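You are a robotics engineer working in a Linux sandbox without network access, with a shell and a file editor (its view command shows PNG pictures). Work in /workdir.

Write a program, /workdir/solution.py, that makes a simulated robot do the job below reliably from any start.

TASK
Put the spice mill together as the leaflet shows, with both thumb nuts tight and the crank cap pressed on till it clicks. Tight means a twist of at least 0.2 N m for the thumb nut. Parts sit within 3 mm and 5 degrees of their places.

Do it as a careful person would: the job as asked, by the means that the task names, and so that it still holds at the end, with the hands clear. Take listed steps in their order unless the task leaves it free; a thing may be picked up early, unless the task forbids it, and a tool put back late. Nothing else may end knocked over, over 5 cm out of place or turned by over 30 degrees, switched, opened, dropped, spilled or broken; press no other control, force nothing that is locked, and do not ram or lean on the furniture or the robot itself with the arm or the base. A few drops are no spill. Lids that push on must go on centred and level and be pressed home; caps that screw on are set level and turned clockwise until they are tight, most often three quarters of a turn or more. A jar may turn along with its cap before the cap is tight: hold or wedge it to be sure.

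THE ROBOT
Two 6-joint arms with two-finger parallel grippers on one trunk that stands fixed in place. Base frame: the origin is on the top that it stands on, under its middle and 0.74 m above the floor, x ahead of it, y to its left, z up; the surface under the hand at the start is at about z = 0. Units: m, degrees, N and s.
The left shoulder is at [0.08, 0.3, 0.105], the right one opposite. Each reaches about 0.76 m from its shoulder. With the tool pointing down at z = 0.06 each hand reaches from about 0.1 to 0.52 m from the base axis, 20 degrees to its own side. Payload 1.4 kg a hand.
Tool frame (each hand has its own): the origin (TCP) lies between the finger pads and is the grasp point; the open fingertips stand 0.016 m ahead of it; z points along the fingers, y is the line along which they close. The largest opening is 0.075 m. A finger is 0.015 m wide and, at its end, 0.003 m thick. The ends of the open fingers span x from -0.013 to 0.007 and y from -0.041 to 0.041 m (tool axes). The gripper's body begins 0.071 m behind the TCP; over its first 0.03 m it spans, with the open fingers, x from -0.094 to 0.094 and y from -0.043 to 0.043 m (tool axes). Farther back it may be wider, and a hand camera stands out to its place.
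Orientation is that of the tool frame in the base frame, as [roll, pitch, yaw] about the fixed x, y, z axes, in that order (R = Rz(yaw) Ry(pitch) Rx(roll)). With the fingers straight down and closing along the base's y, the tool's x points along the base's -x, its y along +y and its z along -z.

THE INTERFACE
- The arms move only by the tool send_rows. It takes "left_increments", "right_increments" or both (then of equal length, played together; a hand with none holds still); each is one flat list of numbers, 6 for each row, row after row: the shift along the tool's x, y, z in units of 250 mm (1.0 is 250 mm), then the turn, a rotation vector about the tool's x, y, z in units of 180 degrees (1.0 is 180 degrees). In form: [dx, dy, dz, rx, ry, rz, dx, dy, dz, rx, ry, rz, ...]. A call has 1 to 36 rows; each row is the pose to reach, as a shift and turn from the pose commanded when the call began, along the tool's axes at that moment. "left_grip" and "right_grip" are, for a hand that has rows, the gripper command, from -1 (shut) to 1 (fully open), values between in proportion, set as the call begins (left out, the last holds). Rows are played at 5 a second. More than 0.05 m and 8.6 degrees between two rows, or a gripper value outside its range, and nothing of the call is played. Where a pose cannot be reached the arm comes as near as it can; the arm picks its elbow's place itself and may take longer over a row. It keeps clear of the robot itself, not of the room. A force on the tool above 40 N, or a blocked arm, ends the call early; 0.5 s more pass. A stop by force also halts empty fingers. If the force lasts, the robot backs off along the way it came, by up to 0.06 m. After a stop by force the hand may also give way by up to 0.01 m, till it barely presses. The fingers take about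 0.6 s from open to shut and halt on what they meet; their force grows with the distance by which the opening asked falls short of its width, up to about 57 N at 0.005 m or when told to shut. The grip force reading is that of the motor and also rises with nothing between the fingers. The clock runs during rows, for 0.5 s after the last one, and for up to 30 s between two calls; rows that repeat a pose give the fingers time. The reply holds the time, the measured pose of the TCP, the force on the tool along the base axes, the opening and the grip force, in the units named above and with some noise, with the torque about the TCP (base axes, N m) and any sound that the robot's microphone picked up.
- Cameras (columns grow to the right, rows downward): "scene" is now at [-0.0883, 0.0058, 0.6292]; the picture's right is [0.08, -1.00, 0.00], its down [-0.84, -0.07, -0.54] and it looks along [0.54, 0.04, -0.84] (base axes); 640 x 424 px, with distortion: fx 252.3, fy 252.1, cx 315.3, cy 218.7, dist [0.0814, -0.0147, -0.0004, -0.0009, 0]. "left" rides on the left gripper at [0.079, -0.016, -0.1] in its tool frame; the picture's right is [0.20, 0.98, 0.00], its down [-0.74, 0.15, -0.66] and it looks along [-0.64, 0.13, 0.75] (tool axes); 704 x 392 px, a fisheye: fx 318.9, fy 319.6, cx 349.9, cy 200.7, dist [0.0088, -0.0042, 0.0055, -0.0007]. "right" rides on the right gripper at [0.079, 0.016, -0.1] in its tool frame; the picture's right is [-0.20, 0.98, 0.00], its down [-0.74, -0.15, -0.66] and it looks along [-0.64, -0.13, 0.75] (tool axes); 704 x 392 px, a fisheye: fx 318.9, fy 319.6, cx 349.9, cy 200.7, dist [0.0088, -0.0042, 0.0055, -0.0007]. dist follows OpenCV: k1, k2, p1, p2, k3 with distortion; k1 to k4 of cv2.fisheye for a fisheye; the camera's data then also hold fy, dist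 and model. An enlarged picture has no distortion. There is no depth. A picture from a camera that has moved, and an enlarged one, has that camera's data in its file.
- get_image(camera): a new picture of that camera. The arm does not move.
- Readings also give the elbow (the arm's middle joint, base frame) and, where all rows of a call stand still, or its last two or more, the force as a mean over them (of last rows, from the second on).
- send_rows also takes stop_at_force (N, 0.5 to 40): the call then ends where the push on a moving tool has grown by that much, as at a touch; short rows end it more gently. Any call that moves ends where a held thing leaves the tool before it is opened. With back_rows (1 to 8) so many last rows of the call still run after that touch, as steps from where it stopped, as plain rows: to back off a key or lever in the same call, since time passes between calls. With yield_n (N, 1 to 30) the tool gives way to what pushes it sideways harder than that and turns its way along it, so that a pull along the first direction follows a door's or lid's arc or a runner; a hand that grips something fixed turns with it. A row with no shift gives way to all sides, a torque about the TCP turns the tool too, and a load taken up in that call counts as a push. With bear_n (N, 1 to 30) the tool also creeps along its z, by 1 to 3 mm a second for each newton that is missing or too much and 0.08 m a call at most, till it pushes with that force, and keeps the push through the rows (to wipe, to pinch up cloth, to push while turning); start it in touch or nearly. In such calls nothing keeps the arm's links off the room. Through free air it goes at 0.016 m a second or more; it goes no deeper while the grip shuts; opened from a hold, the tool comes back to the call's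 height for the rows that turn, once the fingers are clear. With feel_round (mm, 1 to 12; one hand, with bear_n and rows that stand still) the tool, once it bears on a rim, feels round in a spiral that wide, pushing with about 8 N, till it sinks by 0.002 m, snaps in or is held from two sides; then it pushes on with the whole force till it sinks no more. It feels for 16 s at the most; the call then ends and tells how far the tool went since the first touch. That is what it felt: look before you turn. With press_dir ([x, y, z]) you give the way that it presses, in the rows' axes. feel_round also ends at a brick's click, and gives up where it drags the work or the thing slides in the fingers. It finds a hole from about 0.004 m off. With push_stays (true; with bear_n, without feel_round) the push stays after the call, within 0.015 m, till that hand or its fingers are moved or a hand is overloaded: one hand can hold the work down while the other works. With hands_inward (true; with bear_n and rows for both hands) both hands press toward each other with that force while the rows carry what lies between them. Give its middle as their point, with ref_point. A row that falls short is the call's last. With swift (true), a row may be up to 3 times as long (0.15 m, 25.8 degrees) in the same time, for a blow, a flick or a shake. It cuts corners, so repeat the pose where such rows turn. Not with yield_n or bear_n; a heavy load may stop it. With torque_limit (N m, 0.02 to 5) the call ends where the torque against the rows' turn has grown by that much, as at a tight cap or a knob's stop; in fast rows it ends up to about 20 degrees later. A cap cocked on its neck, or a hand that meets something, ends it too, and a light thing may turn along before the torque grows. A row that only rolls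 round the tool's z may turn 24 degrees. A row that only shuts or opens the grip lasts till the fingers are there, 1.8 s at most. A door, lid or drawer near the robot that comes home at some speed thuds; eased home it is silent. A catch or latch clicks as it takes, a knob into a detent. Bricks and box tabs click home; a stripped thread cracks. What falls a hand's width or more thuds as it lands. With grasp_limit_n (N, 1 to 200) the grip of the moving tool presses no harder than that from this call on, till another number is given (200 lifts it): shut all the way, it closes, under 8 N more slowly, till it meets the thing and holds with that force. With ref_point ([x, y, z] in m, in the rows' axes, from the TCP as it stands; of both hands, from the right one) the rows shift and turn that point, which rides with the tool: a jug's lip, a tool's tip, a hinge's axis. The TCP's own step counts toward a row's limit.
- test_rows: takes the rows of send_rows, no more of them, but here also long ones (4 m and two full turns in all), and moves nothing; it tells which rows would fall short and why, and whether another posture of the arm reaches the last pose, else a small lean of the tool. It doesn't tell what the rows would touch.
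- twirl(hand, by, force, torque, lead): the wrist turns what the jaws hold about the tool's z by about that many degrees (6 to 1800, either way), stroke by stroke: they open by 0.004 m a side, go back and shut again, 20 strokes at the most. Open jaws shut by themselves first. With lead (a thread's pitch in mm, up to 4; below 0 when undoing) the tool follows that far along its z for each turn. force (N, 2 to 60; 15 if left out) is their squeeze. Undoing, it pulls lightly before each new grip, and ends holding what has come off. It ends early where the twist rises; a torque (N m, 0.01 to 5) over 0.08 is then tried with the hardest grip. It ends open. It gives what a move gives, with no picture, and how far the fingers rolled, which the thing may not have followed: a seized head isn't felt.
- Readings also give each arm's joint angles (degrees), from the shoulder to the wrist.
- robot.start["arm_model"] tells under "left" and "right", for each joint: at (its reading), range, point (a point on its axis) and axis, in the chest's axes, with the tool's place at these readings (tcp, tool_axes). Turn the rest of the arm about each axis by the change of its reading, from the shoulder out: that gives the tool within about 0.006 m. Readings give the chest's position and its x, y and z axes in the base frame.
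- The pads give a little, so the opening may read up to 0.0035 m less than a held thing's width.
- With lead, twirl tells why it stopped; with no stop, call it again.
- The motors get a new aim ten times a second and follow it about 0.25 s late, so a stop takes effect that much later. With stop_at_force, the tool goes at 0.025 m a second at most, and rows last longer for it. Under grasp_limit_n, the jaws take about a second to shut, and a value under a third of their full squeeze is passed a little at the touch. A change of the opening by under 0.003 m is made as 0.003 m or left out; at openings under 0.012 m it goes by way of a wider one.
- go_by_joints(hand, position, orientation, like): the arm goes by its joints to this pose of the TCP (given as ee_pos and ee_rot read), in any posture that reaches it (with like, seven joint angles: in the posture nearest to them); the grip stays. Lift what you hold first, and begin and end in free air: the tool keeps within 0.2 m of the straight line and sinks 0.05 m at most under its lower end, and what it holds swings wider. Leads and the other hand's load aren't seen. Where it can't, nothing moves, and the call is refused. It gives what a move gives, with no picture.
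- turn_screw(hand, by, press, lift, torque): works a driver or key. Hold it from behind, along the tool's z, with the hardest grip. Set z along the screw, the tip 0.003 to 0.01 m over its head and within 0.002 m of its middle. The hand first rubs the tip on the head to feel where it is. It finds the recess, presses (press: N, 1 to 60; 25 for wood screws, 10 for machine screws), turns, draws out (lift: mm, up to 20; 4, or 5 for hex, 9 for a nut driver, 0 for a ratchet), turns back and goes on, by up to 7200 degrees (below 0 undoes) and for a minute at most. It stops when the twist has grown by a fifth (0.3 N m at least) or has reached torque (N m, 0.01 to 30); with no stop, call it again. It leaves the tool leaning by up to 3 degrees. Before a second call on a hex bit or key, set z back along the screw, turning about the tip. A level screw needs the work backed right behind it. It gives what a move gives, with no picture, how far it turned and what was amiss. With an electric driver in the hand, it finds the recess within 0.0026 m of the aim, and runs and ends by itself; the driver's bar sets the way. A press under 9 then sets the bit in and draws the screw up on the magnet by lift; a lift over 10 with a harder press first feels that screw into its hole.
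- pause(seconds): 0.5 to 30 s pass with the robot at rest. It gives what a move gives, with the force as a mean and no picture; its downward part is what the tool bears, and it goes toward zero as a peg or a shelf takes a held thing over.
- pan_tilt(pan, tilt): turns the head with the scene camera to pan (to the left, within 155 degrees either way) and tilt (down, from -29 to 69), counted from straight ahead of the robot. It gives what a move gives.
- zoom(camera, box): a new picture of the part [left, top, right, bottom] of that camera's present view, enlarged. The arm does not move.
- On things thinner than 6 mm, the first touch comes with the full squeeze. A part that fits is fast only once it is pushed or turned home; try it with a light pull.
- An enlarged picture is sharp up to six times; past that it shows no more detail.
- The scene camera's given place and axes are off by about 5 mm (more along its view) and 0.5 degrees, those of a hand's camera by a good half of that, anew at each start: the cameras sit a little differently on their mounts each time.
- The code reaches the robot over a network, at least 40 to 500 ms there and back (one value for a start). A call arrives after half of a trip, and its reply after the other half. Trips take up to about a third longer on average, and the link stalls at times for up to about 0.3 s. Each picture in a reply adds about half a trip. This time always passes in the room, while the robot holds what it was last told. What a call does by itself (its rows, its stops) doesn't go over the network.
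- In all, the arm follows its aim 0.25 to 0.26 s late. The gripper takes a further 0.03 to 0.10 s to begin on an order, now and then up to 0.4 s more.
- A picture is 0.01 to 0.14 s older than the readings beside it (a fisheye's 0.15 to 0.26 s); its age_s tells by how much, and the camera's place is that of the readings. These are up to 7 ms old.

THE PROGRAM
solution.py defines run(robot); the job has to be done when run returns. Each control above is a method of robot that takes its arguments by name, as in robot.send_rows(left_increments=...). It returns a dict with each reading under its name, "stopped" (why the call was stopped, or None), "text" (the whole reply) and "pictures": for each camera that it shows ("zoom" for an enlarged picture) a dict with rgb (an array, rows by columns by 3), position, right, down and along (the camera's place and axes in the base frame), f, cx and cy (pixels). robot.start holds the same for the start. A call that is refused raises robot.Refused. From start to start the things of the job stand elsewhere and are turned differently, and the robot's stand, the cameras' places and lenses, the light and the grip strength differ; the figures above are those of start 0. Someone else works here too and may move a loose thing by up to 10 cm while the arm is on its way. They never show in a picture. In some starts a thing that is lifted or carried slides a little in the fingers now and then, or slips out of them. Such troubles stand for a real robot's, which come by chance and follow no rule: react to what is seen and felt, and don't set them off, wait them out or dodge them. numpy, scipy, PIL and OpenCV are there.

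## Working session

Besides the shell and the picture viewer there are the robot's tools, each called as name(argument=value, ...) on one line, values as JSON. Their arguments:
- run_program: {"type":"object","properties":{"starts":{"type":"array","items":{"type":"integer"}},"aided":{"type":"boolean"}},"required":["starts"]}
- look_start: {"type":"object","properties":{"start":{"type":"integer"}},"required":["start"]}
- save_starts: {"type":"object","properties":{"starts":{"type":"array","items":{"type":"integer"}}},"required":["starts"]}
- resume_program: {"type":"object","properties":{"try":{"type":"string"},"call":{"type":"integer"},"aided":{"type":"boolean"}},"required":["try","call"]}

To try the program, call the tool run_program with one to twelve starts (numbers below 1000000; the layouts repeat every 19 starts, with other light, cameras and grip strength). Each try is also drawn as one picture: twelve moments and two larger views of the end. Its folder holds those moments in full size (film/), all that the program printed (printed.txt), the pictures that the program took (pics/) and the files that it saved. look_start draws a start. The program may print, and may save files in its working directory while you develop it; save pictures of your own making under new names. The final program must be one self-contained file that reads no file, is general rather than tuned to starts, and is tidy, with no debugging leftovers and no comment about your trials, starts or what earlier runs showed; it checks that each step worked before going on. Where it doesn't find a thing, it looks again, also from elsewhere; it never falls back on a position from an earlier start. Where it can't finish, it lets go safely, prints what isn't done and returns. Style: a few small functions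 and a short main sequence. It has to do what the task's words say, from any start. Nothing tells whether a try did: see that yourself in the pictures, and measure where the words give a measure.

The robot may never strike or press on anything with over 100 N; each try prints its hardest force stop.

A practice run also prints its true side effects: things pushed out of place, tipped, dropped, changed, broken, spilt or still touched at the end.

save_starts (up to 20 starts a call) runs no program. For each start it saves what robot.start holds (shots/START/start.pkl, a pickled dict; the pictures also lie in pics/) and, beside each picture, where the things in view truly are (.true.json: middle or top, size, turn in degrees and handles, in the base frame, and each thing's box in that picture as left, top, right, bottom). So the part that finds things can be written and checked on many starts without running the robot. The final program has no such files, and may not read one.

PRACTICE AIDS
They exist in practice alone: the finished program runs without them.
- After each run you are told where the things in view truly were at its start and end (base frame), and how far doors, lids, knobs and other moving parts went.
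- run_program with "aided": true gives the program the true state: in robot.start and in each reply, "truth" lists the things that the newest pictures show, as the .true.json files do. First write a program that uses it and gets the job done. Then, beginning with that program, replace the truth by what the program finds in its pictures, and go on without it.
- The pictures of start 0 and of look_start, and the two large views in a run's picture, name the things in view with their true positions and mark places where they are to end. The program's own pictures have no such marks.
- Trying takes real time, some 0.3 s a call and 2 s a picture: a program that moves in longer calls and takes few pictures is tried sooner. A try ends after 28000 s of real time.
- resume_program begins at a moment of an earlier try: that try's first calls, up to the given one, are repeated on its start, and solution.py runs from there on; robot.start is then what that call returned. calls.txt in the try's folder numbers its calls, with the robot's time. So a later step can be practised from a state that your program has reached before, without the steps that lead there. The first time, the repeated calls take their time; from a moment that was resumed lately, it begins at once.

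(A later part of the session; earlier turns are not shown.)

```bash
cd /workdir && cat src/h_plan.py src/i_bench.py
```

```text
# ---------------------------------------------------------------- choosing how to take a part

TILTS = (0, 8, 16, 24, 32, 40, 48)


class Space:
    """What an arm must keep clear of while the other one rests. The robot guards its own body by its readings."""

    def __init__(self, arm, pieces):
        body = [(np.eye(4), c) for c in (MAST, *ROBOT.pieces)] + [(pose(p), LIMB) for p in limbs(-arm.side, REST)]
        body += [(forward(-arm.side, REST), HAND), (pose((0, 0.3, 0)), SHOULDER), (pose((0, -0.3, 0)), SHOULDER)]
        self.arm, self.room, self.body, self.upper_arm = arm, Room(body + pieces), Room(body), Room([(np.eye(4), UPPER_ARM)])

    def gaps(self, q, cloud):
        side, reading = self.arm.side, q - self.arm.usual_offset
        return np.r_[self.room.arm_gaps(side, q, cloud), self.body.arm_gaps(side, reading, cloud) - 4,
                     self.upper_arm.gaps(inv(arm_frames(side, q)[0]) @ forward(side, reading), cloud)]

    def clearance(self, q, cloud):
        return float(self.gaps(q, cloud).min())


def moved(T, x=0.0, y=0.0, z=0.0):
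    """The pose shifted along the base axes (mm)."""
    return pose(np.array([x, y, z]) * MM) @ T


def joint_room(arm, T):
    """How far (degrees) the joints are from their limits at a tool pose."""
    q = inverse(arm.side, T) - arm.offset
    return min((q - LOW).min(), (HIGH - q).min(), (155 - q[2]) / 2, (q[2] - 32) / 2)


def ease(arm, room, poses, opening):
    """How well the tool poses suit the arm: above 0 they can be done, and 10 is ample. Postures of a mishap count less."""
    joints = min(joint_room(arm, T) for T in poses) - 2
    if joints < -5:
        return 1.5 * joints
    postures = [inverse(arm.side, T) for T in poses]
    gap = min(room.clearance(q, hand_cloud(arm.side, opening)) for q in postures)
    return min(10, 1.5 * joints, gap - 3) - sum(5 * np.exp(-(norm(postures[0] - q) / 30) ** 2) for q in arm.mishaps)


def taking_ease(arm, room, shape, T, tool, width):
    """The ease of taking a shape at T by eye, or of putting it there, with this tool pose on it."""
    at, over = T @ tool, standoff(shape, T, tool, 15)
    score = ease(arm, room, [at, moved(at, z=25), over], min(75, width + 20))
    if score > -12:
        score -= np.clip(4 - room.room.gap(np.eye(4), np.linspace(apply(over, arm.lens.eye), at[:3, 3], 20)), 0, 8)
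    return score


def fitting_ease(arm, room, T, tool, width, entry):
    """The ease of bringing a held part to T from its entry."""
    return ease(arm, room, [moved(T @ tool, *shift) for shift in ((0, 0, 0), entry, np.add(entry, (0, 0, 8)))], min(75, width + 10))


def ease_table(arm, room, grip, part, T, entry=None):
    """The ease of taking an upright part at T, or of fitting it there from the entry, for each tilt and heading."""
    table = np.full((len(TILTS), len(ALL_ROUND)), -99.0)
    for (i, tilt), heading in itertools.product(enumerate(TILTS), grip.headings if entry is None else ALL_ROUND):
        tool = grip.tool(heading, tilt)
        score = taking_ease(arm, room, part.shape, T, tool, grip.width) if entry is None else fitting_ease(arm, room, T, tool, grip.width, entry)
        table[i, heading // 15] = score - 0.12 * tilt - 0.01 * abs(inverse(arm.side, T @ tool)[5])
    return table


def both(a, b):
    """The ease of doing two things: mainly that of the harder one."""
    return min(a, b) + 0.1 * min(abs(a - b), 10)


@dataclasses.dataclass
class Plan:
    """How a part is taken, and the pose to which it is brought."""
    ease: float
    arm: Arm = None
    width: float = 0
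    tool: np.ndarray = None
    T: np.ndarray = None
    start: np.ndarray = None      # of a fallen part's poses that come to the same, the one that is meant

    def __lt__(self, other):
        return self.ease < other.ease


def pair_up(part, arm, grip, taking, leaving, T):
    """The best plan for bringing a part to T, or to a turned pose in which it is the same."""
    score, tilt, heading, turn = max((both(taking[i, heading // 15], leaving[i, (heading + turn) // 15 % 24]), tilt, heading, turn)
                                     for i, tilt in enumerate(TILTS) for heading in grip.headings for turn in range(0, 360, 360 // part.turns))
    return Plan(score, arm, grip.width, grip.tool(heading, tilt), T @ pose(z=turn))


def vantages(arm, room, point, tilts=(0, 20, 40)):
    """Tool poses, well clear of everything, from which the hand's camera has the point in view."""
    poses = []
    for yaw, tilt, distance in itertools.product(ALL_ROUND[::2], tilts, (0.21, 0.29)):
        R = hand_down((0, 0, 0), yaw, tilt)
        T = pose(point - apply(R, arm.lens.eye + distance * unit(np.array([-0.42, 0.1 * arm.side, 0.9])))) @ R
        if joint_room(arm, T) > 6 and room.clearance(inverse(arm.side, T), hand_cloud(arm.side, 75)) > 40:
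            poses.append(T)
    return poses


def raised(arm, q):
    """The posture q, and others above it that the arm can take."""
    bent = [q - (0, shoulder, elbow, 0, 0, 0) for shoulder, elbow in ((8, 0), (16, 0), (28, 0), (0, 20), (15, 20), (20, 45))]
    upright = [inverse(arm.side, moved(forward(arm.side, q), z=z)) for z in (60, 120)]

    def sound(p):
        wrist = pose(z=arm.side * p[0])[:2, :2] @ ((forward(arm.side, p) @ inv(WRIST_TO_TOOL))[:2, 3] - (0.06, 0.3 * arm.side))
        return wrist[0] > 0.07 and (p - arm.offset > LOW + 3).all() and (p - arm.offset < HIGH - 3).all()
    return [q] + [p for p in bent + upright if sound(p)]


def route(arm, room, goal):
    """Joint waypoints to the goal that keep clear of the room; the hand rises as far as that takes."""
    cloud, start = arm.cloud(), arm.q
    ends = [(np.minimum(0.7 * gaps, gaps), q) for q in (start, goal) for gaps in [room.gaps(q, cloud)]]

    @functools.cache
    def margin(a, b):
        path = np.linspace(a, b, int(abs(np.subtract(b, a)).max() / 2.5) + 2)
        needs = np.min([gaps + 2.5 * abs(path - q).max(1, keepdims=True) for gaps, q in ends], axis=0).clip(None, 25)
        return min((room.gaps(q, cloud) - need).min() for q, need in zip(path, needs))
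    ways = [np.array([start, up, over, goal]) for up in raised(arm, start) for over in raised(arm, goal)]
    ways.sort(key=lambda way: abs(np.diff(way, axis=0)).max(1).sum() + abs(way[1] - start).max() + abs(way[2] - goal).max())
    best = (-np.inf, None)
    for way in ways:
        legs = list(map(tuple, way))
        least = min(margin(*legs[:2]), margin(*legs[2:]))
        least = min(least, margin(*legs[1:3])) if least > best[0] else least
        if least > best[0]:
            best = least, way[1:]
        if least >= 0:
            break
    if DEBUG and best[0] < 0: print('route margin', best[0])
    return best[1]


# ---------------------------------------------------------------- the bench: what stands where

class Bench:
    def __init__(self, robot):
        self.robot, self.arms = robot, [Arm(robot, "left"), Arm(robot, "right")]
        self.parts = new_parts()
        self.drawer, self.ring, self.spindle, self.hopper, *self.nuts, self.crank, self.cap = self.parts
        self.mill, self.block, self.leaflet = Thing("mill", MILL), Thing("block", BLOCK, 4), Thing("leaflet", LEAFLET)
        self.overview, self.scene_fix = None, np.eye(4)

    def things(self, *but):
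        held = [arm.part for arm in self.arms]
        return [t for t in (self.mill, self.block, self.leaflet, *self.parts) if t.T is not None and t not in (*but, *held)]

    def room(self, arm, *but):
        return Space(arm, [(np.eye(4), TOP), (self.mill.T, WALL)] + [piece for thing in self.things(*but) for piece in solid(thing)])

    def blinds(self, thing, view, *but):
        """The shapes that may hide the thing in a view."""
        line = np.linspace(view.eye, apply(thing.T, thing.shape.middle), 30)
        shapes = [(t.shape, t.T) for t in self.things(thing, self.leaflet, *but)]
        shapes += [(arm.part.shape, arm.T @ arm.hold) for arm in self.arms if arm.part not in (None, thing)]
        return [(shape, T) for shape, T in shapes if norm(line - apply(T, shape.middle), axis=1).min() < shape.radius + thing.shape.radius + 0.01]

    def lose(self, thing):
        """Forgets a thing's pose, but for its place as a lead for the search."""
        thing.lost_at, thing.T = apply(thing.T, thing.shape.middle) * (1, 1, 0), None

    def go(self, arm, T, **options):
        """Moves an arm round the things to a tool pose."""
        self.rest(*[other for other in self.arms if other is not arm or not arm.sure])
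        arm.offset, arm.resting = arm.usual_offset, False
        arm.travel(route(arm, self.room(arm), inverse(arm.side, T)), **options)

    def rest(self, *arms):
        for arm in arms:
            if not arm.resting:
                arm.offset = arm.usual_offset
                arm.travel(route(arm, self.room(arm), REST))
            if not arm.sure:
                arm.jump(REST)
            arm.resting = True

    def scene(self, at=None, radius=0.0):
        """A picture from the scene camera; enlarged round a place, if one is given."""
        if at is None:
            picture = self.robot.get_image(camera="scene")["pictures"]["scene"]
            self.overview = View(picture, self.scene_fix @ camera_pose(picture))
            return self.overview
        picture = self.robot.zoom(camera="scene", box=self.overview.box_round(at, radius))["pictures"]["zoom"]
        return View(picture, self.scene_fix @ camera_pose(picture))

    def find_mill(self):
        poses = [pose((0.32, y, 0), z=turn) for y in (-0.2, 0, 0.2) for turn in range(-66, 67, 6)]
        for pan in (25, -25, 0)[::-1]:
            self.robot.pan_tilt(pan=pan, tilt=58)
            T, share = best_stand(self.scene(), MILL, poses, 120)
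            if DEBUG: print('mill', share, T[:2, 3], heading(T))
            if share > 0.55:
                self.mill.T = self.scene(apply(T, MILL.middle), 0.14).locate(MILL, T, (5, 5, 0, 0, 0, 2))[0]
                return
        raise Trouble("the mill is not to be seen")

    def scan(self, look):
        """Finds the missing things among the patches that stand out in a camera's view; gives the places of the others."""
        wide, unknown = None, []
        passed = (abs(apply(inv(self.mill.T), TABLE)[..., :2] + (0.045, 0)) > (0.405, 0.57)).any(-1)
        self.look_in_block(look)
        for _ in range(16):
            missing = {t.shape: t for t in (self.block, *self.parts[::-1]) if t.T is None}
            if not missing:
                break
            wide = wide or look()
            known = [(t.shape, t.T) for t in self.things()] + [(ROBOT, np.eye(4))]
            cells = open_table(wide, known)
            warm, dark = tints(wide, cells) if cells.any() else (cells, cells)
            patch = largest_patch((warm | dark) & ~passed)
            if patch is None:
                break
            close = look(TABLE[patch].mean(0), 0.04 + 1.5 * CELL * patch.sum() ** 0.5)
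            thing, T = recognise(close, missing.values(), patch, known, cells, warm, dark)
            if DEBUG: print('  patch', TABLE[patch].mean(0)[:2], patch.sum(), thing and thing.name, snap(close, [(thing.shape, T, known)] if thing else [], 'patch'))
            if thing is None:
                passed |= patch
                unknown.append(TABLE[patch].mean(0))
                continue
            thing.T = T
            if thing is self.block:
                self.look_in_block(look)
        return unknown

    def look_in_block(self, look):
        """Looks for the spindle, if that is missing, where it stands at first."""
        if self.spindle.T is None and self.block.T is not None:
            self.spindle.T = T = moved(self.block.T, z=8)
            view = look(apply(T, SPINDLE.middle), 0.07)
            share = view.locate(SPINDLE, T, (1.5, 1.5, 1, 1, 1, 1), others=self.blinds(self.spindle, view))[1]
            if DEBUG: print('  spindle', share)
            if share < 0.5:
                self.spindle.T, self.spindle.lost_at = None, T[:3, 3] if self.spindle.lost_at is None else self.spindle.lost_at

    def find_leaflet(self):
        poses = [self.mill.T @ pose((0.17, y, 0), z=turn) for y in (-0.3, -0.1, 0.1, 0.3) for turn in range(-21, 22, 3)]
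        T, share = best_stand(self.scene(), LEAFLET, poses, 130, [(MILL, self.mill.T)], (10, 10, 3, 0.5, 0.5, 3))
        if DEBUG: print('leaflet', share, T[:2, 3], heading(T))
        self.leaflet.T = T if share > 0.42 else None

    def on_mill(self, thing):
        return (thing in self.parts and thing.T is not None and thing.shape.heights(thing.T).min() > thing.seat[2, 3] / 2 - MM
                and abs(apply(inv(self.mill.T) @ thing.T, thing.shape.middle)[:2]).max() < 0.1)

    def survey(self):
        """Looks over the table with the scene camera, and finds anew all that is no longer where it was."""
        self.rest(*self.arms)
        view = self.scene()
        for thing in self.things(self.mill, self.leaflet, self.spindle):
            if thing.fitted or self.on_mill(thing):
                continue
            others = self.blinds(thing, view)
            shown = len(view.edges(thing.shape, thing.T, others)[0]) / (1 + len(view.edges(thing.shape, thing.T)[0]))
            share = view.fit(thing.shape, thing.T, thing.T, (4, 4, 0, 0, 0, 2), level(thing.T), others, slack=5)[1]
            if DEBUG: print(f'  check {thing.name} shown {shown:.2f} share {share:.2f}')
            if shown > 0.5 and share < 0.55:
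                self.lose(thing)
        if self.block.T is None and self.spindle in self.things() and lean(self.spindle.T) < 20 and not self.on_mill(self.spindle):
            self.spindle.T = None
        if self.spindle.T is None:
            self.block.T = None
        return self.scan(self.scene)

    def hidden(self, points, eye):
        """How many of the points the things hide from the eye."""
        return np.any([t.shape.hides(apply(inv(t.T), points), apply(inv(t.T), eye)) for t in self.things()], axis=0).sum()

    def peer(self, point, axis=(0, 0, 1)):
        """Brings a hand over a place on the table, for a steep and free view that leans along an axis; gives that arm."""
        def cost(arm, T):
            ray = apply(T, arm.lens.eye) - point
            steep, along = min(unit(ray)[2], 0.9), min(abs(unit(ray) @ axis), 0.42)
            return self.hidden(point + lathe((25, 15), (10, 15), sides=12), point + ray) + 30 * norm(ray) - 14 * steep - 10 * along
        options = [(arm, T) for arm in self.arms for T in vantages(arm, self.room(arm), point, (-15, 0, 15, 30))]
        arm, T = min(options, key=lambda option: cost(*option), default=(None, None))
        if arm:
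            self.go(arm, T, opening=75)
        return arm

    def inspect(self, part):
        """Looks from close by at which way up a small part lies."""
        middle = apply(part.T, part.shape.middle)
        arm = self.peer(middle, part.T[:3, 2])
        if arm:
            view = arm.look(middle, part.shape.radius + 20 * MM)
            spot = view.eye + (middle - view.eye) * view.eye[2] / (view.eye - middle)[2]
            T, share = best_rest(view, part, spot, 22, self.blinds(part, view))
            if DEBUG: print('  inspect', part.name, round(share, 2), snap(view, [(part.shape, T, self.blinds(part, view))], 'inspect')); keep_view(self, view, part, spot)
            if share > 0.55:
                part.T = moved(T, z=-part.shape.heights(T).min() / MM)

    def update(self):
        """Brings all poses up to date. The hands look for parts that the scene camera misses, and at those that may have fallen."""
        leads = self.survey()[:3]
        usual = [(0.13, 0), (0.12, 0.16), (0.12, -0.16), (-0.16, 0), (0, 0.3), (0, -0.3), (-0.1, 0.42), (-0.1, -0.42)]
        leads = [part.lost_at for part in self.parts if part.T is None and part.lost_at is not None] + leads
        for point in (*leads, *[apply(self.mill.T, (x, y, 0)) for x, y in usual]):
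            arm = any(part.T is None for part in self.parts) and self.peer(point)
            if arm:
                self.scan(arm.look)
        for thing in self.things():
            if thing.lost_at is not None and thing.falls and thing.shape.radius < 0.035:
                self.inspect(thing)
            thing.lost_at = None

    def sight(self, arm, doubt=(2, 2, 2, 0.6, 0.6, 0.6)):
        """Finds where the hand truly is from its view of the mill, with the hopper on it once that is fast."""
        rough, before, arm.offset = doubt[0] > 5, arm.offset, arm.usual_offset
        shape, but = (TOWER, (self.hopper, self.spindle)) if self.nuts[1].fitted else (MILL, ())
        view = arm.look() if rough else arm.look(apply(self.mill.T, (0, 0, 0.075)), 0.11)
        T, share = view.locate(shape, self.mill.T, doubt, arm.T, self.blinds(self.mill, view, *but), *((100, 6) if rough else ()))
        if DEBUG: print(f'  sight {share:.2f}', apart(arm.T, self.mill.T @ inv(T) @ arm.T, (0, 0, 0)), snap(view, [(shape, T, self.blinds(self.mill, view, *but))], 'sight'))
        if share > 0.55:
            arm.learn(T, self.mill.T)
        else:
            arm.offset = before
        return share > 0.55

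    def sample_views(self, arm):
        """Looks at the mill from postures far apart; gives their joint readings and the mill's pose in the tool frame."""
        poses, samples, tried = vantages(arm, self.room(arm), apply(self.mill.T, (0, 0, 0.06))), [], []
        while poses and len(samples) < 4 and len(tried) < 8:
            others = tried or [np.array([0, 0, 200, 0, 90, 0])]
            poses.sort(key=lambda T: min(norm((inverse(arm.side, T) - q) * (1, 2, 2, 1, 1, 0.5)) for q in others))
            self.go(arm, poses.pop(), opening=75)
            tried.append(arm.q)
            if self.sight(arm, (14, 14, 8, 4, 4, 4)):
                arm.usual_offset = arm.offset
                if self.sight(arm):
                    samples.append((arm.q - arm.offset, inv(arm.T) @ self.mill.T))
        if len(samples) < 2:
            raise Trouble(f"the {arm.name} hand does not see the mill")
        return samples

    def calibrate(self):
        """Finds the errors of the joint readings, and by how much the scene camera misplaces things."""
        def misfit(x):
            mill = moved(self.mill.T, *x[12:14]) @ pose(z=x[14])
            errors = [apart(mill, forward(arm.side, q + offset) @ seen, (0, 0, 0.06)) / (1, 1, 1, 0.4, 0.4, 0.4)
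                      for arm, offset, views in zip(self.arms, (x[:6], x[6:12]), samples) for q, seen in views]
            return np.r_[np.ravel(errors), x / np.r_[(1, 0.6, 0.6, 3, 3, 3) * 2, 12, 12, 1]]
        samples = [self.sample_views(arm) for arm in self.arms]
        x = least_squares(misfit, np.zeros(15), loss="soft_l1", f_scale=2).x
        if DEBUG: print('calib', x, 'rms', np.sqrt((misfit(x)[:-15] ** 2).mean()))
        self.arms[0].usual_offset, self.arms[1].usual_offset = x[:6], x[6:12]
        self.scene_fix = moved(self.mill.T, *x[12:14]) @ pose(z=x[14]) @ inv(self.mill.T)
        for thing in self.things():
            thing.T = self.scene_fix @ thing.T

    def spot(self, arm, part, doubt):
        """Finds a part anew from the hand, near where it is thought to be."""
        view = arm.look(apply(part.T, part.shape.middle), part.shape.radius + 2 * doubt[0] * MM)
        T, share = view.locate(part.shape, part.T, doubt, others=self.blinds(part, view))
        if DEBUG: print(f'  spot {part.name} {share:.2f}', apart(part.T, T, (0, 0, 0)), snap(view, [(part.shape, T, self.blinds(part, view))], 'spot'))
        if share > 0.5:
            part.T = T
        return share > 0.5
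```

```bash
cd /workdir && cat src/j_handle.py
```

```text
# ---------------------------------------------------------------- handling parts

DOWN = np.array([0, 0, -1.0])
PECKS = [(0, 0), (1.1, 0), (-1.1, 0), (0, 0.9), (0, -0.9), (2.2, 0), (-2.2, 0), (0, 0), (3.3, 0), (-3.3, 0)]


def measure_hold(bench, arm):
    """Measures how the part sits in the fingers; tells whether that was plain to see."""
    part, grasp = arm.part, arm.T @ pose((0, 0, 0.01))
    part.T = arm.T @ arm.hold
    if not arm.holds():
        raise Trouble(f"the {part.name} is not in the fingers")
    view = arm.look(apply(part.T, part.shape.middle), part.shape.radius + 8 * MM)
    others = bench.blinds(part, view)
    T, share = view.locate(part.shape, part.T, (1.5, 0.5, 1.5, 0.7, 1.5, 0.7), grasp, others)
    if share < 0.62:
        slid = view.locate(part.shape, part.T, (5, 0.7, 5, 3, 12, 8), grasp, others, guesses=100, fits=6)
        T, share = slid if slid[1] > share + 0.05 else (T, share)
    if DEBUG: print(f'  hold {part.name} {arm.opening:.1f} {arm.reply.get(arm.name + "_grasp_force")}N {share:.2f}', untwist(inv(arm.T) @ T @ inv(arm.hold)) / UNITS, apply(inv(arm.T) @ T, part.shape.middle) / MM, snap(view, [(part.shape, T, others)], 'hold'))
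    if share > 0.45:
        arm.hold = inv(arm.T) @ T
    return share > 0.45


def check_hold(bench, arm):
    before = arm.hold
    if not measure_hold(bench, arm) or norm(apart(before, arm.hold, (0, 0, 0))[3:]) > 10:
        raise Trouble(f"the {arm.part.name} sits askew in the fingers")


def way_out(bench, arm):
    """The shift (mm) that frees the held part from the table, or from the mill if it is there."""
    part = arm.part
    part.T = arm.T @ arm.hold
    off = (inv(bench.mill.T) @ part.T - part.seat)[:3, 3] / MM
    if part is bench.drawer and -55 < off[0] < 60 and abs(off[1]) < 15 and part.T[2, 3] < 0.02:
        return bench.mill.T[:3, :3] @ (-58 - off[0], 0, 0)
    return 0, 0, max(0, part.entry[2] + 6 - off[2]) if bench.on_mill(part) else 25


def reach_round(bench, part, plan):
    """Brings the open fingers round a part, by eye."""
    arm = plan.arm

    def over(height):
        return standoff(part.shape, part.T, plan.tool, height)
    bench.go(arm, over(30), opening=plan.width + 20)
    if not bench.spot(arm, part, (10, 10, 5, 1, 1, 4)):
        bench.lose(part)
        raise Trouble(f"the {part.name} is not where it was")
    if DEBUG: print('   far', apart(arm.T, over(30), (0, 0, 0)))
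    arm.glide(over(5))
    bench.spot(arm, part, (2, 2, 2, 0.7, 0.7, 1))
    if DEBUG: print('   near', apart(arm.T, over(5), (0, 0, 0)))
    arm.settle(over(5), (0, 0, 0.01), (2, 2, 3, 2, 2, 2), tries=3)
    arm.glide(part.T @ plan.tool, step=4)
    if DEBUG: print('   at', apart(arm.T, part.T @ plan.tool, (0, 0, 0)), arm.force)
    if norm(apart(arm.T, part.T @ plan.tool, (0, 0, 0))[:3]) > 9:
        raise Trouble(f"the fingers do not get round the {part.name}")


def take(bench, part, plan):
    arm = plan.arm
    reach_round(bench, part, plan)
    arm.settle(part.T @ plan.tool, (0, 0, 0.01), (1, 1, 1, 1.2, 1.2, 1.5))
    arm.grip(0, grasp_limit_n=200)
    arm.part, arm.hold, arm.width = part, inv(arm.T) @ part.T, plan.width
    arm.hold[1, 3] -= (arm.hold @ plan.tool @ PADS)[1, 3]
    arm.glide(moved(arm.T, *way_out(bench, arm)), step=5)
    check_hold(bench, arm)


def let_go(arm):
    """Takes the strain off, opens the fingers if they are shut on something, and backs away."""
    if arm.asked < max(1, arm.opening - 1.5):
        arm.relax()
        arm.grip(arm.opening + 15)
    arm.glide(arm.T @ pose((0, 0, -35 * MM)))


def release(arm):
    part, arm.part = arm.part, None
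    part.T = arm.T @ arm.hold
    let_go(arm)


def set_down(bench, arm, T):
    bench.go(arm, moved(T, z=25) @ inv(arm.hold))
    measure_hold(bench, arm)
    arm.glide(moved(T, z=-4) @ inv(arm.hold), step=4)
    part = arm.part
    release(arm)
    if lean(T) > 1:
        bench.lose(part)
    else:
        part.T = pose((*part.T[:2, 3], T[2, 3]), z=heading(part.T))


def free_places(bench, part):
    """Places on the table, between the arms, with room for the part in any turn."""
    others = Room([piece for thing in bench.things(part) for piece in solid(thing)] + [(np.eye(4), c) for c in ROBOT.pieces]
                  + ([] if bench.drawer.fitted or part is bench.drawer else [(bench.mill.T, DRAWER_LANE)]))
    rim = lathe((part.shape.radius / MM - 2, 5), (0, 5), sides=16)
    places = [(others.gap(pose((x, y, 0)), rim), (x, y, 0)) for x in np.arange(0.13, 0.46, 0.03) for y in np.arange(-0.39, 0.4, 0.03)
              if (abs(apply(inv(bench.mill.T), (x, y, 0))[:2] + (0.03, 0)) < (0.27, 0.48)).all()]
    chosen = []
    for gap, place in sorted(places, key=lambda p: 60 * abs(p[1][1]) - min(p[0], 40)):
        if gap > 10 and len(chosen) < 12 and all(norm(np.subtract(place, other)) > 0.065 for other in chosen):
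            chosen.append(place)
    return chosen


def spread(places, shape, R, turns=1):
    """Poses in which a shape in the attitude R stands at these places, turned every way."""
    return [pose(place, z=turn) @ shape.grounded(R) for place in places for turn in range(0, 360 // turns, 30)]


def put_back(bench, arm):
    """Puts the held part down where that is easiest, upright if it can be."""
    part = arm.part
    arm.glide(moved(arm.T, *way_out(bench, arm)), step=5)
    room, places = bench.room(arm), free_places(bench, part)
    poses = [T for R in rests(part, True) for T in spread(places, part.shape, R)]
    if part is bench.spindle and bench.block.T is not None:
        poses += part.alike(moved(bench.block.T, z=8))
    set_down(bench, arm, max(poses, key=lambda T: ease(arm, room, [T @ inv(arm.hold)], min(75, arm.width + 14)) - 10 * (lean(T) > 1)))


def free_hands(bench):
    """After a mishap: puts back a part that is still held, forgets the place of one that is lost, and lets go of all else."""
    for arm in bench.arms:
        part = arm.part
        if arm.holds():
            put_back(bench, arm)
        elif part:
            part.T, arm.part = arm.T @ arm.hold, None
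            bench.lose(part)
            let_go(arm)
        elif not (arm.sure or arm.resting):
            let_go(arm)


def fitting_tables(bench, part):
    """The ease tables at the part's seat, for each arm and grip."""
    ignored = [p for p in bench.parts if part is bench.drawer and in_lane(bench, p)]
    seat, entry = bench.mill.T @ part.seat, bench.mill.T[:3, :3] @ part.entry
    return {(arm, grip): grey_opening(ease_table(arm, bench.room(arm, part, *ignored), grip, part, seat, entry), (1, part.swing // 15 + 1), mode="wrap")
            for arm in bench.arms for grip in part.grips if grip.fits}


def in_lane(bench, part):
    return part.T is not None and Room([(bench.mill.T, DRAWER_LANE)]).gap(part.T, part.shape.cloud) < 0


def plan_fit(bench, part, T, rooms, fitting):
    """The best plan for taking the part from T straight to its seat."""
    return max(pair_up(part, arm, grip, ease_table(arm, rooms[arm], grip, part, T), table, bench.mill.T @ part.seat)
               for (arm, grip), table in fitting.items())


def best_reach(bench, part, grip, T, entry=None):
    """The arm and the hand's turn with which a grip on a part at T is easiest."""
    tables = [ease_table(arm, bench.room(arm, part), grip, part, T, entry) for arm in bench.arms]
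    k, i, j = np.unravel_index(np.argmax(tables), np.shape(tables))
    if DEBUG: print('reach', round(np.max(tables), 1), k, TILTS[i], ALL_ROUND[j])
    return Plan(np.max(tables), bench.arms[k], grip.width, grip.tool(ALL_ROUND[j], TILTS[i]), T)


def plan_relay(bench, part, rooms, fitting):
    """The best plan for moving the part to a place on the table from which it can be fitted."""
    takings = {(arm, grip): ease_table(arm, room, grip, part, part.T) for arm, room in rooms.items() for grip in part.grips}
    best = Plan(-np.inf)
    for T in spread(free_places(bench, part), part.shape, np.eye(4), part.turns):
        onward = plan_fit(bench, part, T, rooms, fitting).ease
        for (arm, grip), taking in takings.items():
            if min(onward, taking.max()) + 0.7 > best.ease:
                plan = pair_up(part, arm, grip, taking, ease_table(arm, rooms[arm], grip, part, T), T)
                best = max(best, dataclasses.replace(plan, ease=both(plan.ease, onward)))
    return best


def plan_turn(bench, part):
    """The best plan for turning a fallen part nearer to upright, or else for moving it to where that can be done.

    The spindle, which does not stand on the table, is turned straight to its seat."""
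    lies = [(-T[2, :3] @ unit(np.array(fall.down)), fall, T) for fall in part.falls for T in part.alike(part.T)]
    best, fall, _ = max(lies, key=lambda lie: lie[0])
    starts = [T for match, other, T in lies if other is fall and match > best - 0.01]
    rooms, places = {arm: bench.room(arm, part) for arm in bench.arms}, free_places(bench, part)

    @functools.cache
    def ending(arm, way, tilt):
        tool = fall.tool(way, tilt)
        if part is bench.spindle:
            ends = [(fitting_ease(arm, rooms[arm], T, tool, fall.width, part.entry), T) for T in part.alike(bench.mill.T @ part.seat)]
        else:
            short = np.clip(fall.angle - tilt - 36, 0, fall.play)
            ends = [(taking_ease(arm, rooms[arm], part.shape, T, tool, fall.width) - 0.1 * short, T)
                    for T in spread(places, part.shape, fall.turned(fall.angle - short))]
        return max(ends, key=lambda end: end[0])

    def takings(poses, tilts):
        for arm, way, tilt in itertools.product(bench.arms, (1, -1), tilts):
            score, k = max((taking_ease(arm, rooms[arm], part.shape, T, fall.tool(way, tilt), fall.width), k) for k, T in enumerate(poses))
            if score > -8:
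                yield score, (arm, way, tilt), poses[k]

    def turning(poses):
        plans = [Plan(both(score, ending(*hand)[0]), hand[0], fall.width, fall.tool(*hand[1:]), ending(*hand)[1], T)
                 for score, hand, T in takings(poses, range(int(fall.angle) - 66, 55, 6))]
        return max(plans, default=Plan(-np.inf))
    plan = turning(starts)
    if plan.ease < 0:
        moves = list(takings(starts, range(-40, 41, 20)))
        for T in spread(places, part.shape, fall.turned(0)):
            for score, (arm, way, tilt), start in moves:
                score = min(score, taking_ease(arm, rooms[arm], part.shape, T, fall.tool(way, tilt), fall.width))
                if score - 2 > plan.ease:
                    plan = max(plan, Plan(min(score, turning([T]).ease) - 2, arm, fall.width, fall.tool(way, tilt), T, start))
    if DEBUG and plan.arm: print('turn', part.name, fall.down, round(plan.ease, 1), plan.arm.name, 'tilts', round(180 - lean(plan.start @ plan.tool)), round(180 - lean(plan.T @ plan.tool)), 'lean', round(lean(plan.start)), round(lean(plan.T)), plan.start[:2, 3], plan.T[:2, 3])
    return plan


def plan_move(bench, part, aside):
    """The best plan for the part's next move, and whether that leads to its seat."""
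    if lean(part.T) > 20:
        plan = plan_turn(bench, part)
        part.T = part.T if plan.start is None else plan.start
        return plan, part is bench.spindle and plan.ease > -8 and lean(plan.T) < 20
    rooms, fitting = {arm: bench.room(arm, part) for arm in bench.arms}, fitting_tables(bench, part)
    direct = Plan(-np.inf) if aside else plan_fit(bench, part, part.T, rooms, fitting)
    relay = Plan(-np.inf) if direct.ease > 0 or part is bench.spindle else plan_relay(bench, part, rooms, fitting)
    if DEBUG and direct.arm: print('plan', part.name, round(direct.ease, 1), direct.arm.name + str(round(direct.width)), round(180 - lean(direct.tool)), round(heading(direct.tool @ pose(y=180))))
    if DEBUG and relay.arm: print('relay', round(relay.ease, 1), relay.arm.name, part.name, relay.width, round(180 - lean(relay.tool)), relay.T[:2, 3], round(heading(relay.T)))
    return (direct, True) if direct.ease + 2 > relay.ease else (relay, False)


def fetch(bench, part, aside=False):
    """Takes the part with a hand that can fit it, after moving or turning it on the table if need be; or just moves it aside."""
    for _ in range(8):
        if part.T is None:
            raise Trouble(f"the {part.name} is not to be found")
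        plan, to_seat = plan_move(bench, part, aside)
        if plan.ease < -8:
            break
        take(bench, part, plan)
        if not to_seat:
            set_down(bench, plan.arm, plan.T)
        if part.lost_at is not None:
            bench.update()
        if to_seat or aside:
            return plan.arm, plan.T
    raise Trouble(f"no hand can take the {part.name}")


def align(bench, arm, T, within=(0.4, 0.4, 1, 0.8, 0.8, 1), point=(0, 0, 0), rounds=4):
    """Brings a point of the held part to its place in a pose near the mill, by eye."""
    check_hold(bench, arm)
    for _ in range(rounds):
        bench.sight(arm)
        at = apply(arm.hold, point)
        error = apart(arm.T, T @ inv(arm.hold), at)
        if DEBUG: print('  align', error)
        if (abs(error) < np.multiply(within, 1.3)).all():
            break
        if abs(error).max() > 4:
            arm.glide(T @ inv(arm.hold), step=4)
        arm.settle(T @ inv(arm.hold), at, within)


def advance(arm, T, way, stride=6):
    """Moves the held part along a way to a pose, in short strides; tells how far (mm) from there it is held up."""
    def left():
        return (T - arm.T @ arm.hold)[:3, 3] @ way / MM
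    stalls = 0
    while left() > 1.2 and stalls < 3:
        before, step = left(), min(left(), stride)
        arm.glide(moved(T, *(way * (step - before))) @ inv(arm.hold), step=3)
        if DEBUG: print('   advance', round(before - step, 1), apart(T, arm.T @ arm.hold, (0, 0, 0)), arm.force)
        if before - left() < 0.5 * step and left() > 1.2:
            arm.press(way * (4 + 2 * stalls), arm.hold[:3, 3], shake=0.5)
            if DEBUG: print('   shake', apart(T, arm.T @ arm.hold, (0, 0, 0)), arm.force)
            T = pose((arm.T @ arm.hold - T)[:3, 3] + way * left() * MM) @ T
            stalls += 1 if before - left() > 1.5 else 2
    return left()


def height(arm, seat):
    return (arm.T @ arm.hold - seat)[2, 3] / MM


def lower(bench, arm, seat, touch, goal, within=(0.5, 0.5, 1, 0.8, 0.8, 3), point=(0, 0, 0)):
    """Lowers the held part past the height (mm over its seat) where it can catch, trying a little aside if it does."""
    at = apply(arm.hold, point)
    if arm.part.turns == 24:
        seat = pose(seat[:3, 3], z=heading(arm.T @ arm.hold))
    for peck in PECKS:
        target = moved(seat, *(pose(z=heading(arm.T))[:2, :2] @ peck))
        slant = jacobian(arm.side, inverse(arm.side, moved(target, z=touch) @ inv(arm.hold)), at)[:3, 1]
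        align(bench, arm, moved(target, *(3 * slant / slant[2] + (0, 0, touch))), within, point)
        arm.dip(height(arm, seat) - touch + 4, at)
        if DEBUG: print('   dip', peck, apart(moved(target, z=touch), arm.T @ arm.hold, point), arm.force)
        if height(arm, seat) > touch - 2.5:
            arm.press(DOWN * 3, at, shake=0.5)
            if DEBUG: print('   dip shake', apart(moved(target, z=touch), arm.T @ arm.hold, point), arm.force)
        if height(arm, seat) < touch - 2.5 and advance(arm, moved(target, z=goal), DOWN) < 4:
            return
        if height(arm, seat) < touch - 5:
            arm.glide(moved(target, z=touch) @ inv(arm.hold), step=3)
        arm.dip(height(arm, seat) - touch - 3, at)
    raise Trouble(f"the {arm.part.name} does not go in")


def confirm(bench, arm, part, seat, play=1.5):
    """Checks by eye that a part sits on its seat, in which it may have so many degrees of play."""
    part.T = seat
    bench.sight(arm)
    seen = bench.spot(arm, part, (1, 1, 3, play, play, play) if part.entry[2] else (3, 1, 1, 1, 1, 1))
    error, out = apart(seat, part.T, (0, 0, 0)), unit(bench.mill.T[:3, :3] @ part.entry)
    if DEBUG: print('  confirm', part.name, seen, error)
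    if DEBUG: bias(bench, arm, part, 'seat', seat)
    if not seen or abs(error[:3] @ out) > 2.3 + play / 5 or norm(error[:3]) > 5 or norm(error[3:5]) > 2.5 + play:
        raise Trouble(f"the {part.name} is not on its seat")
```

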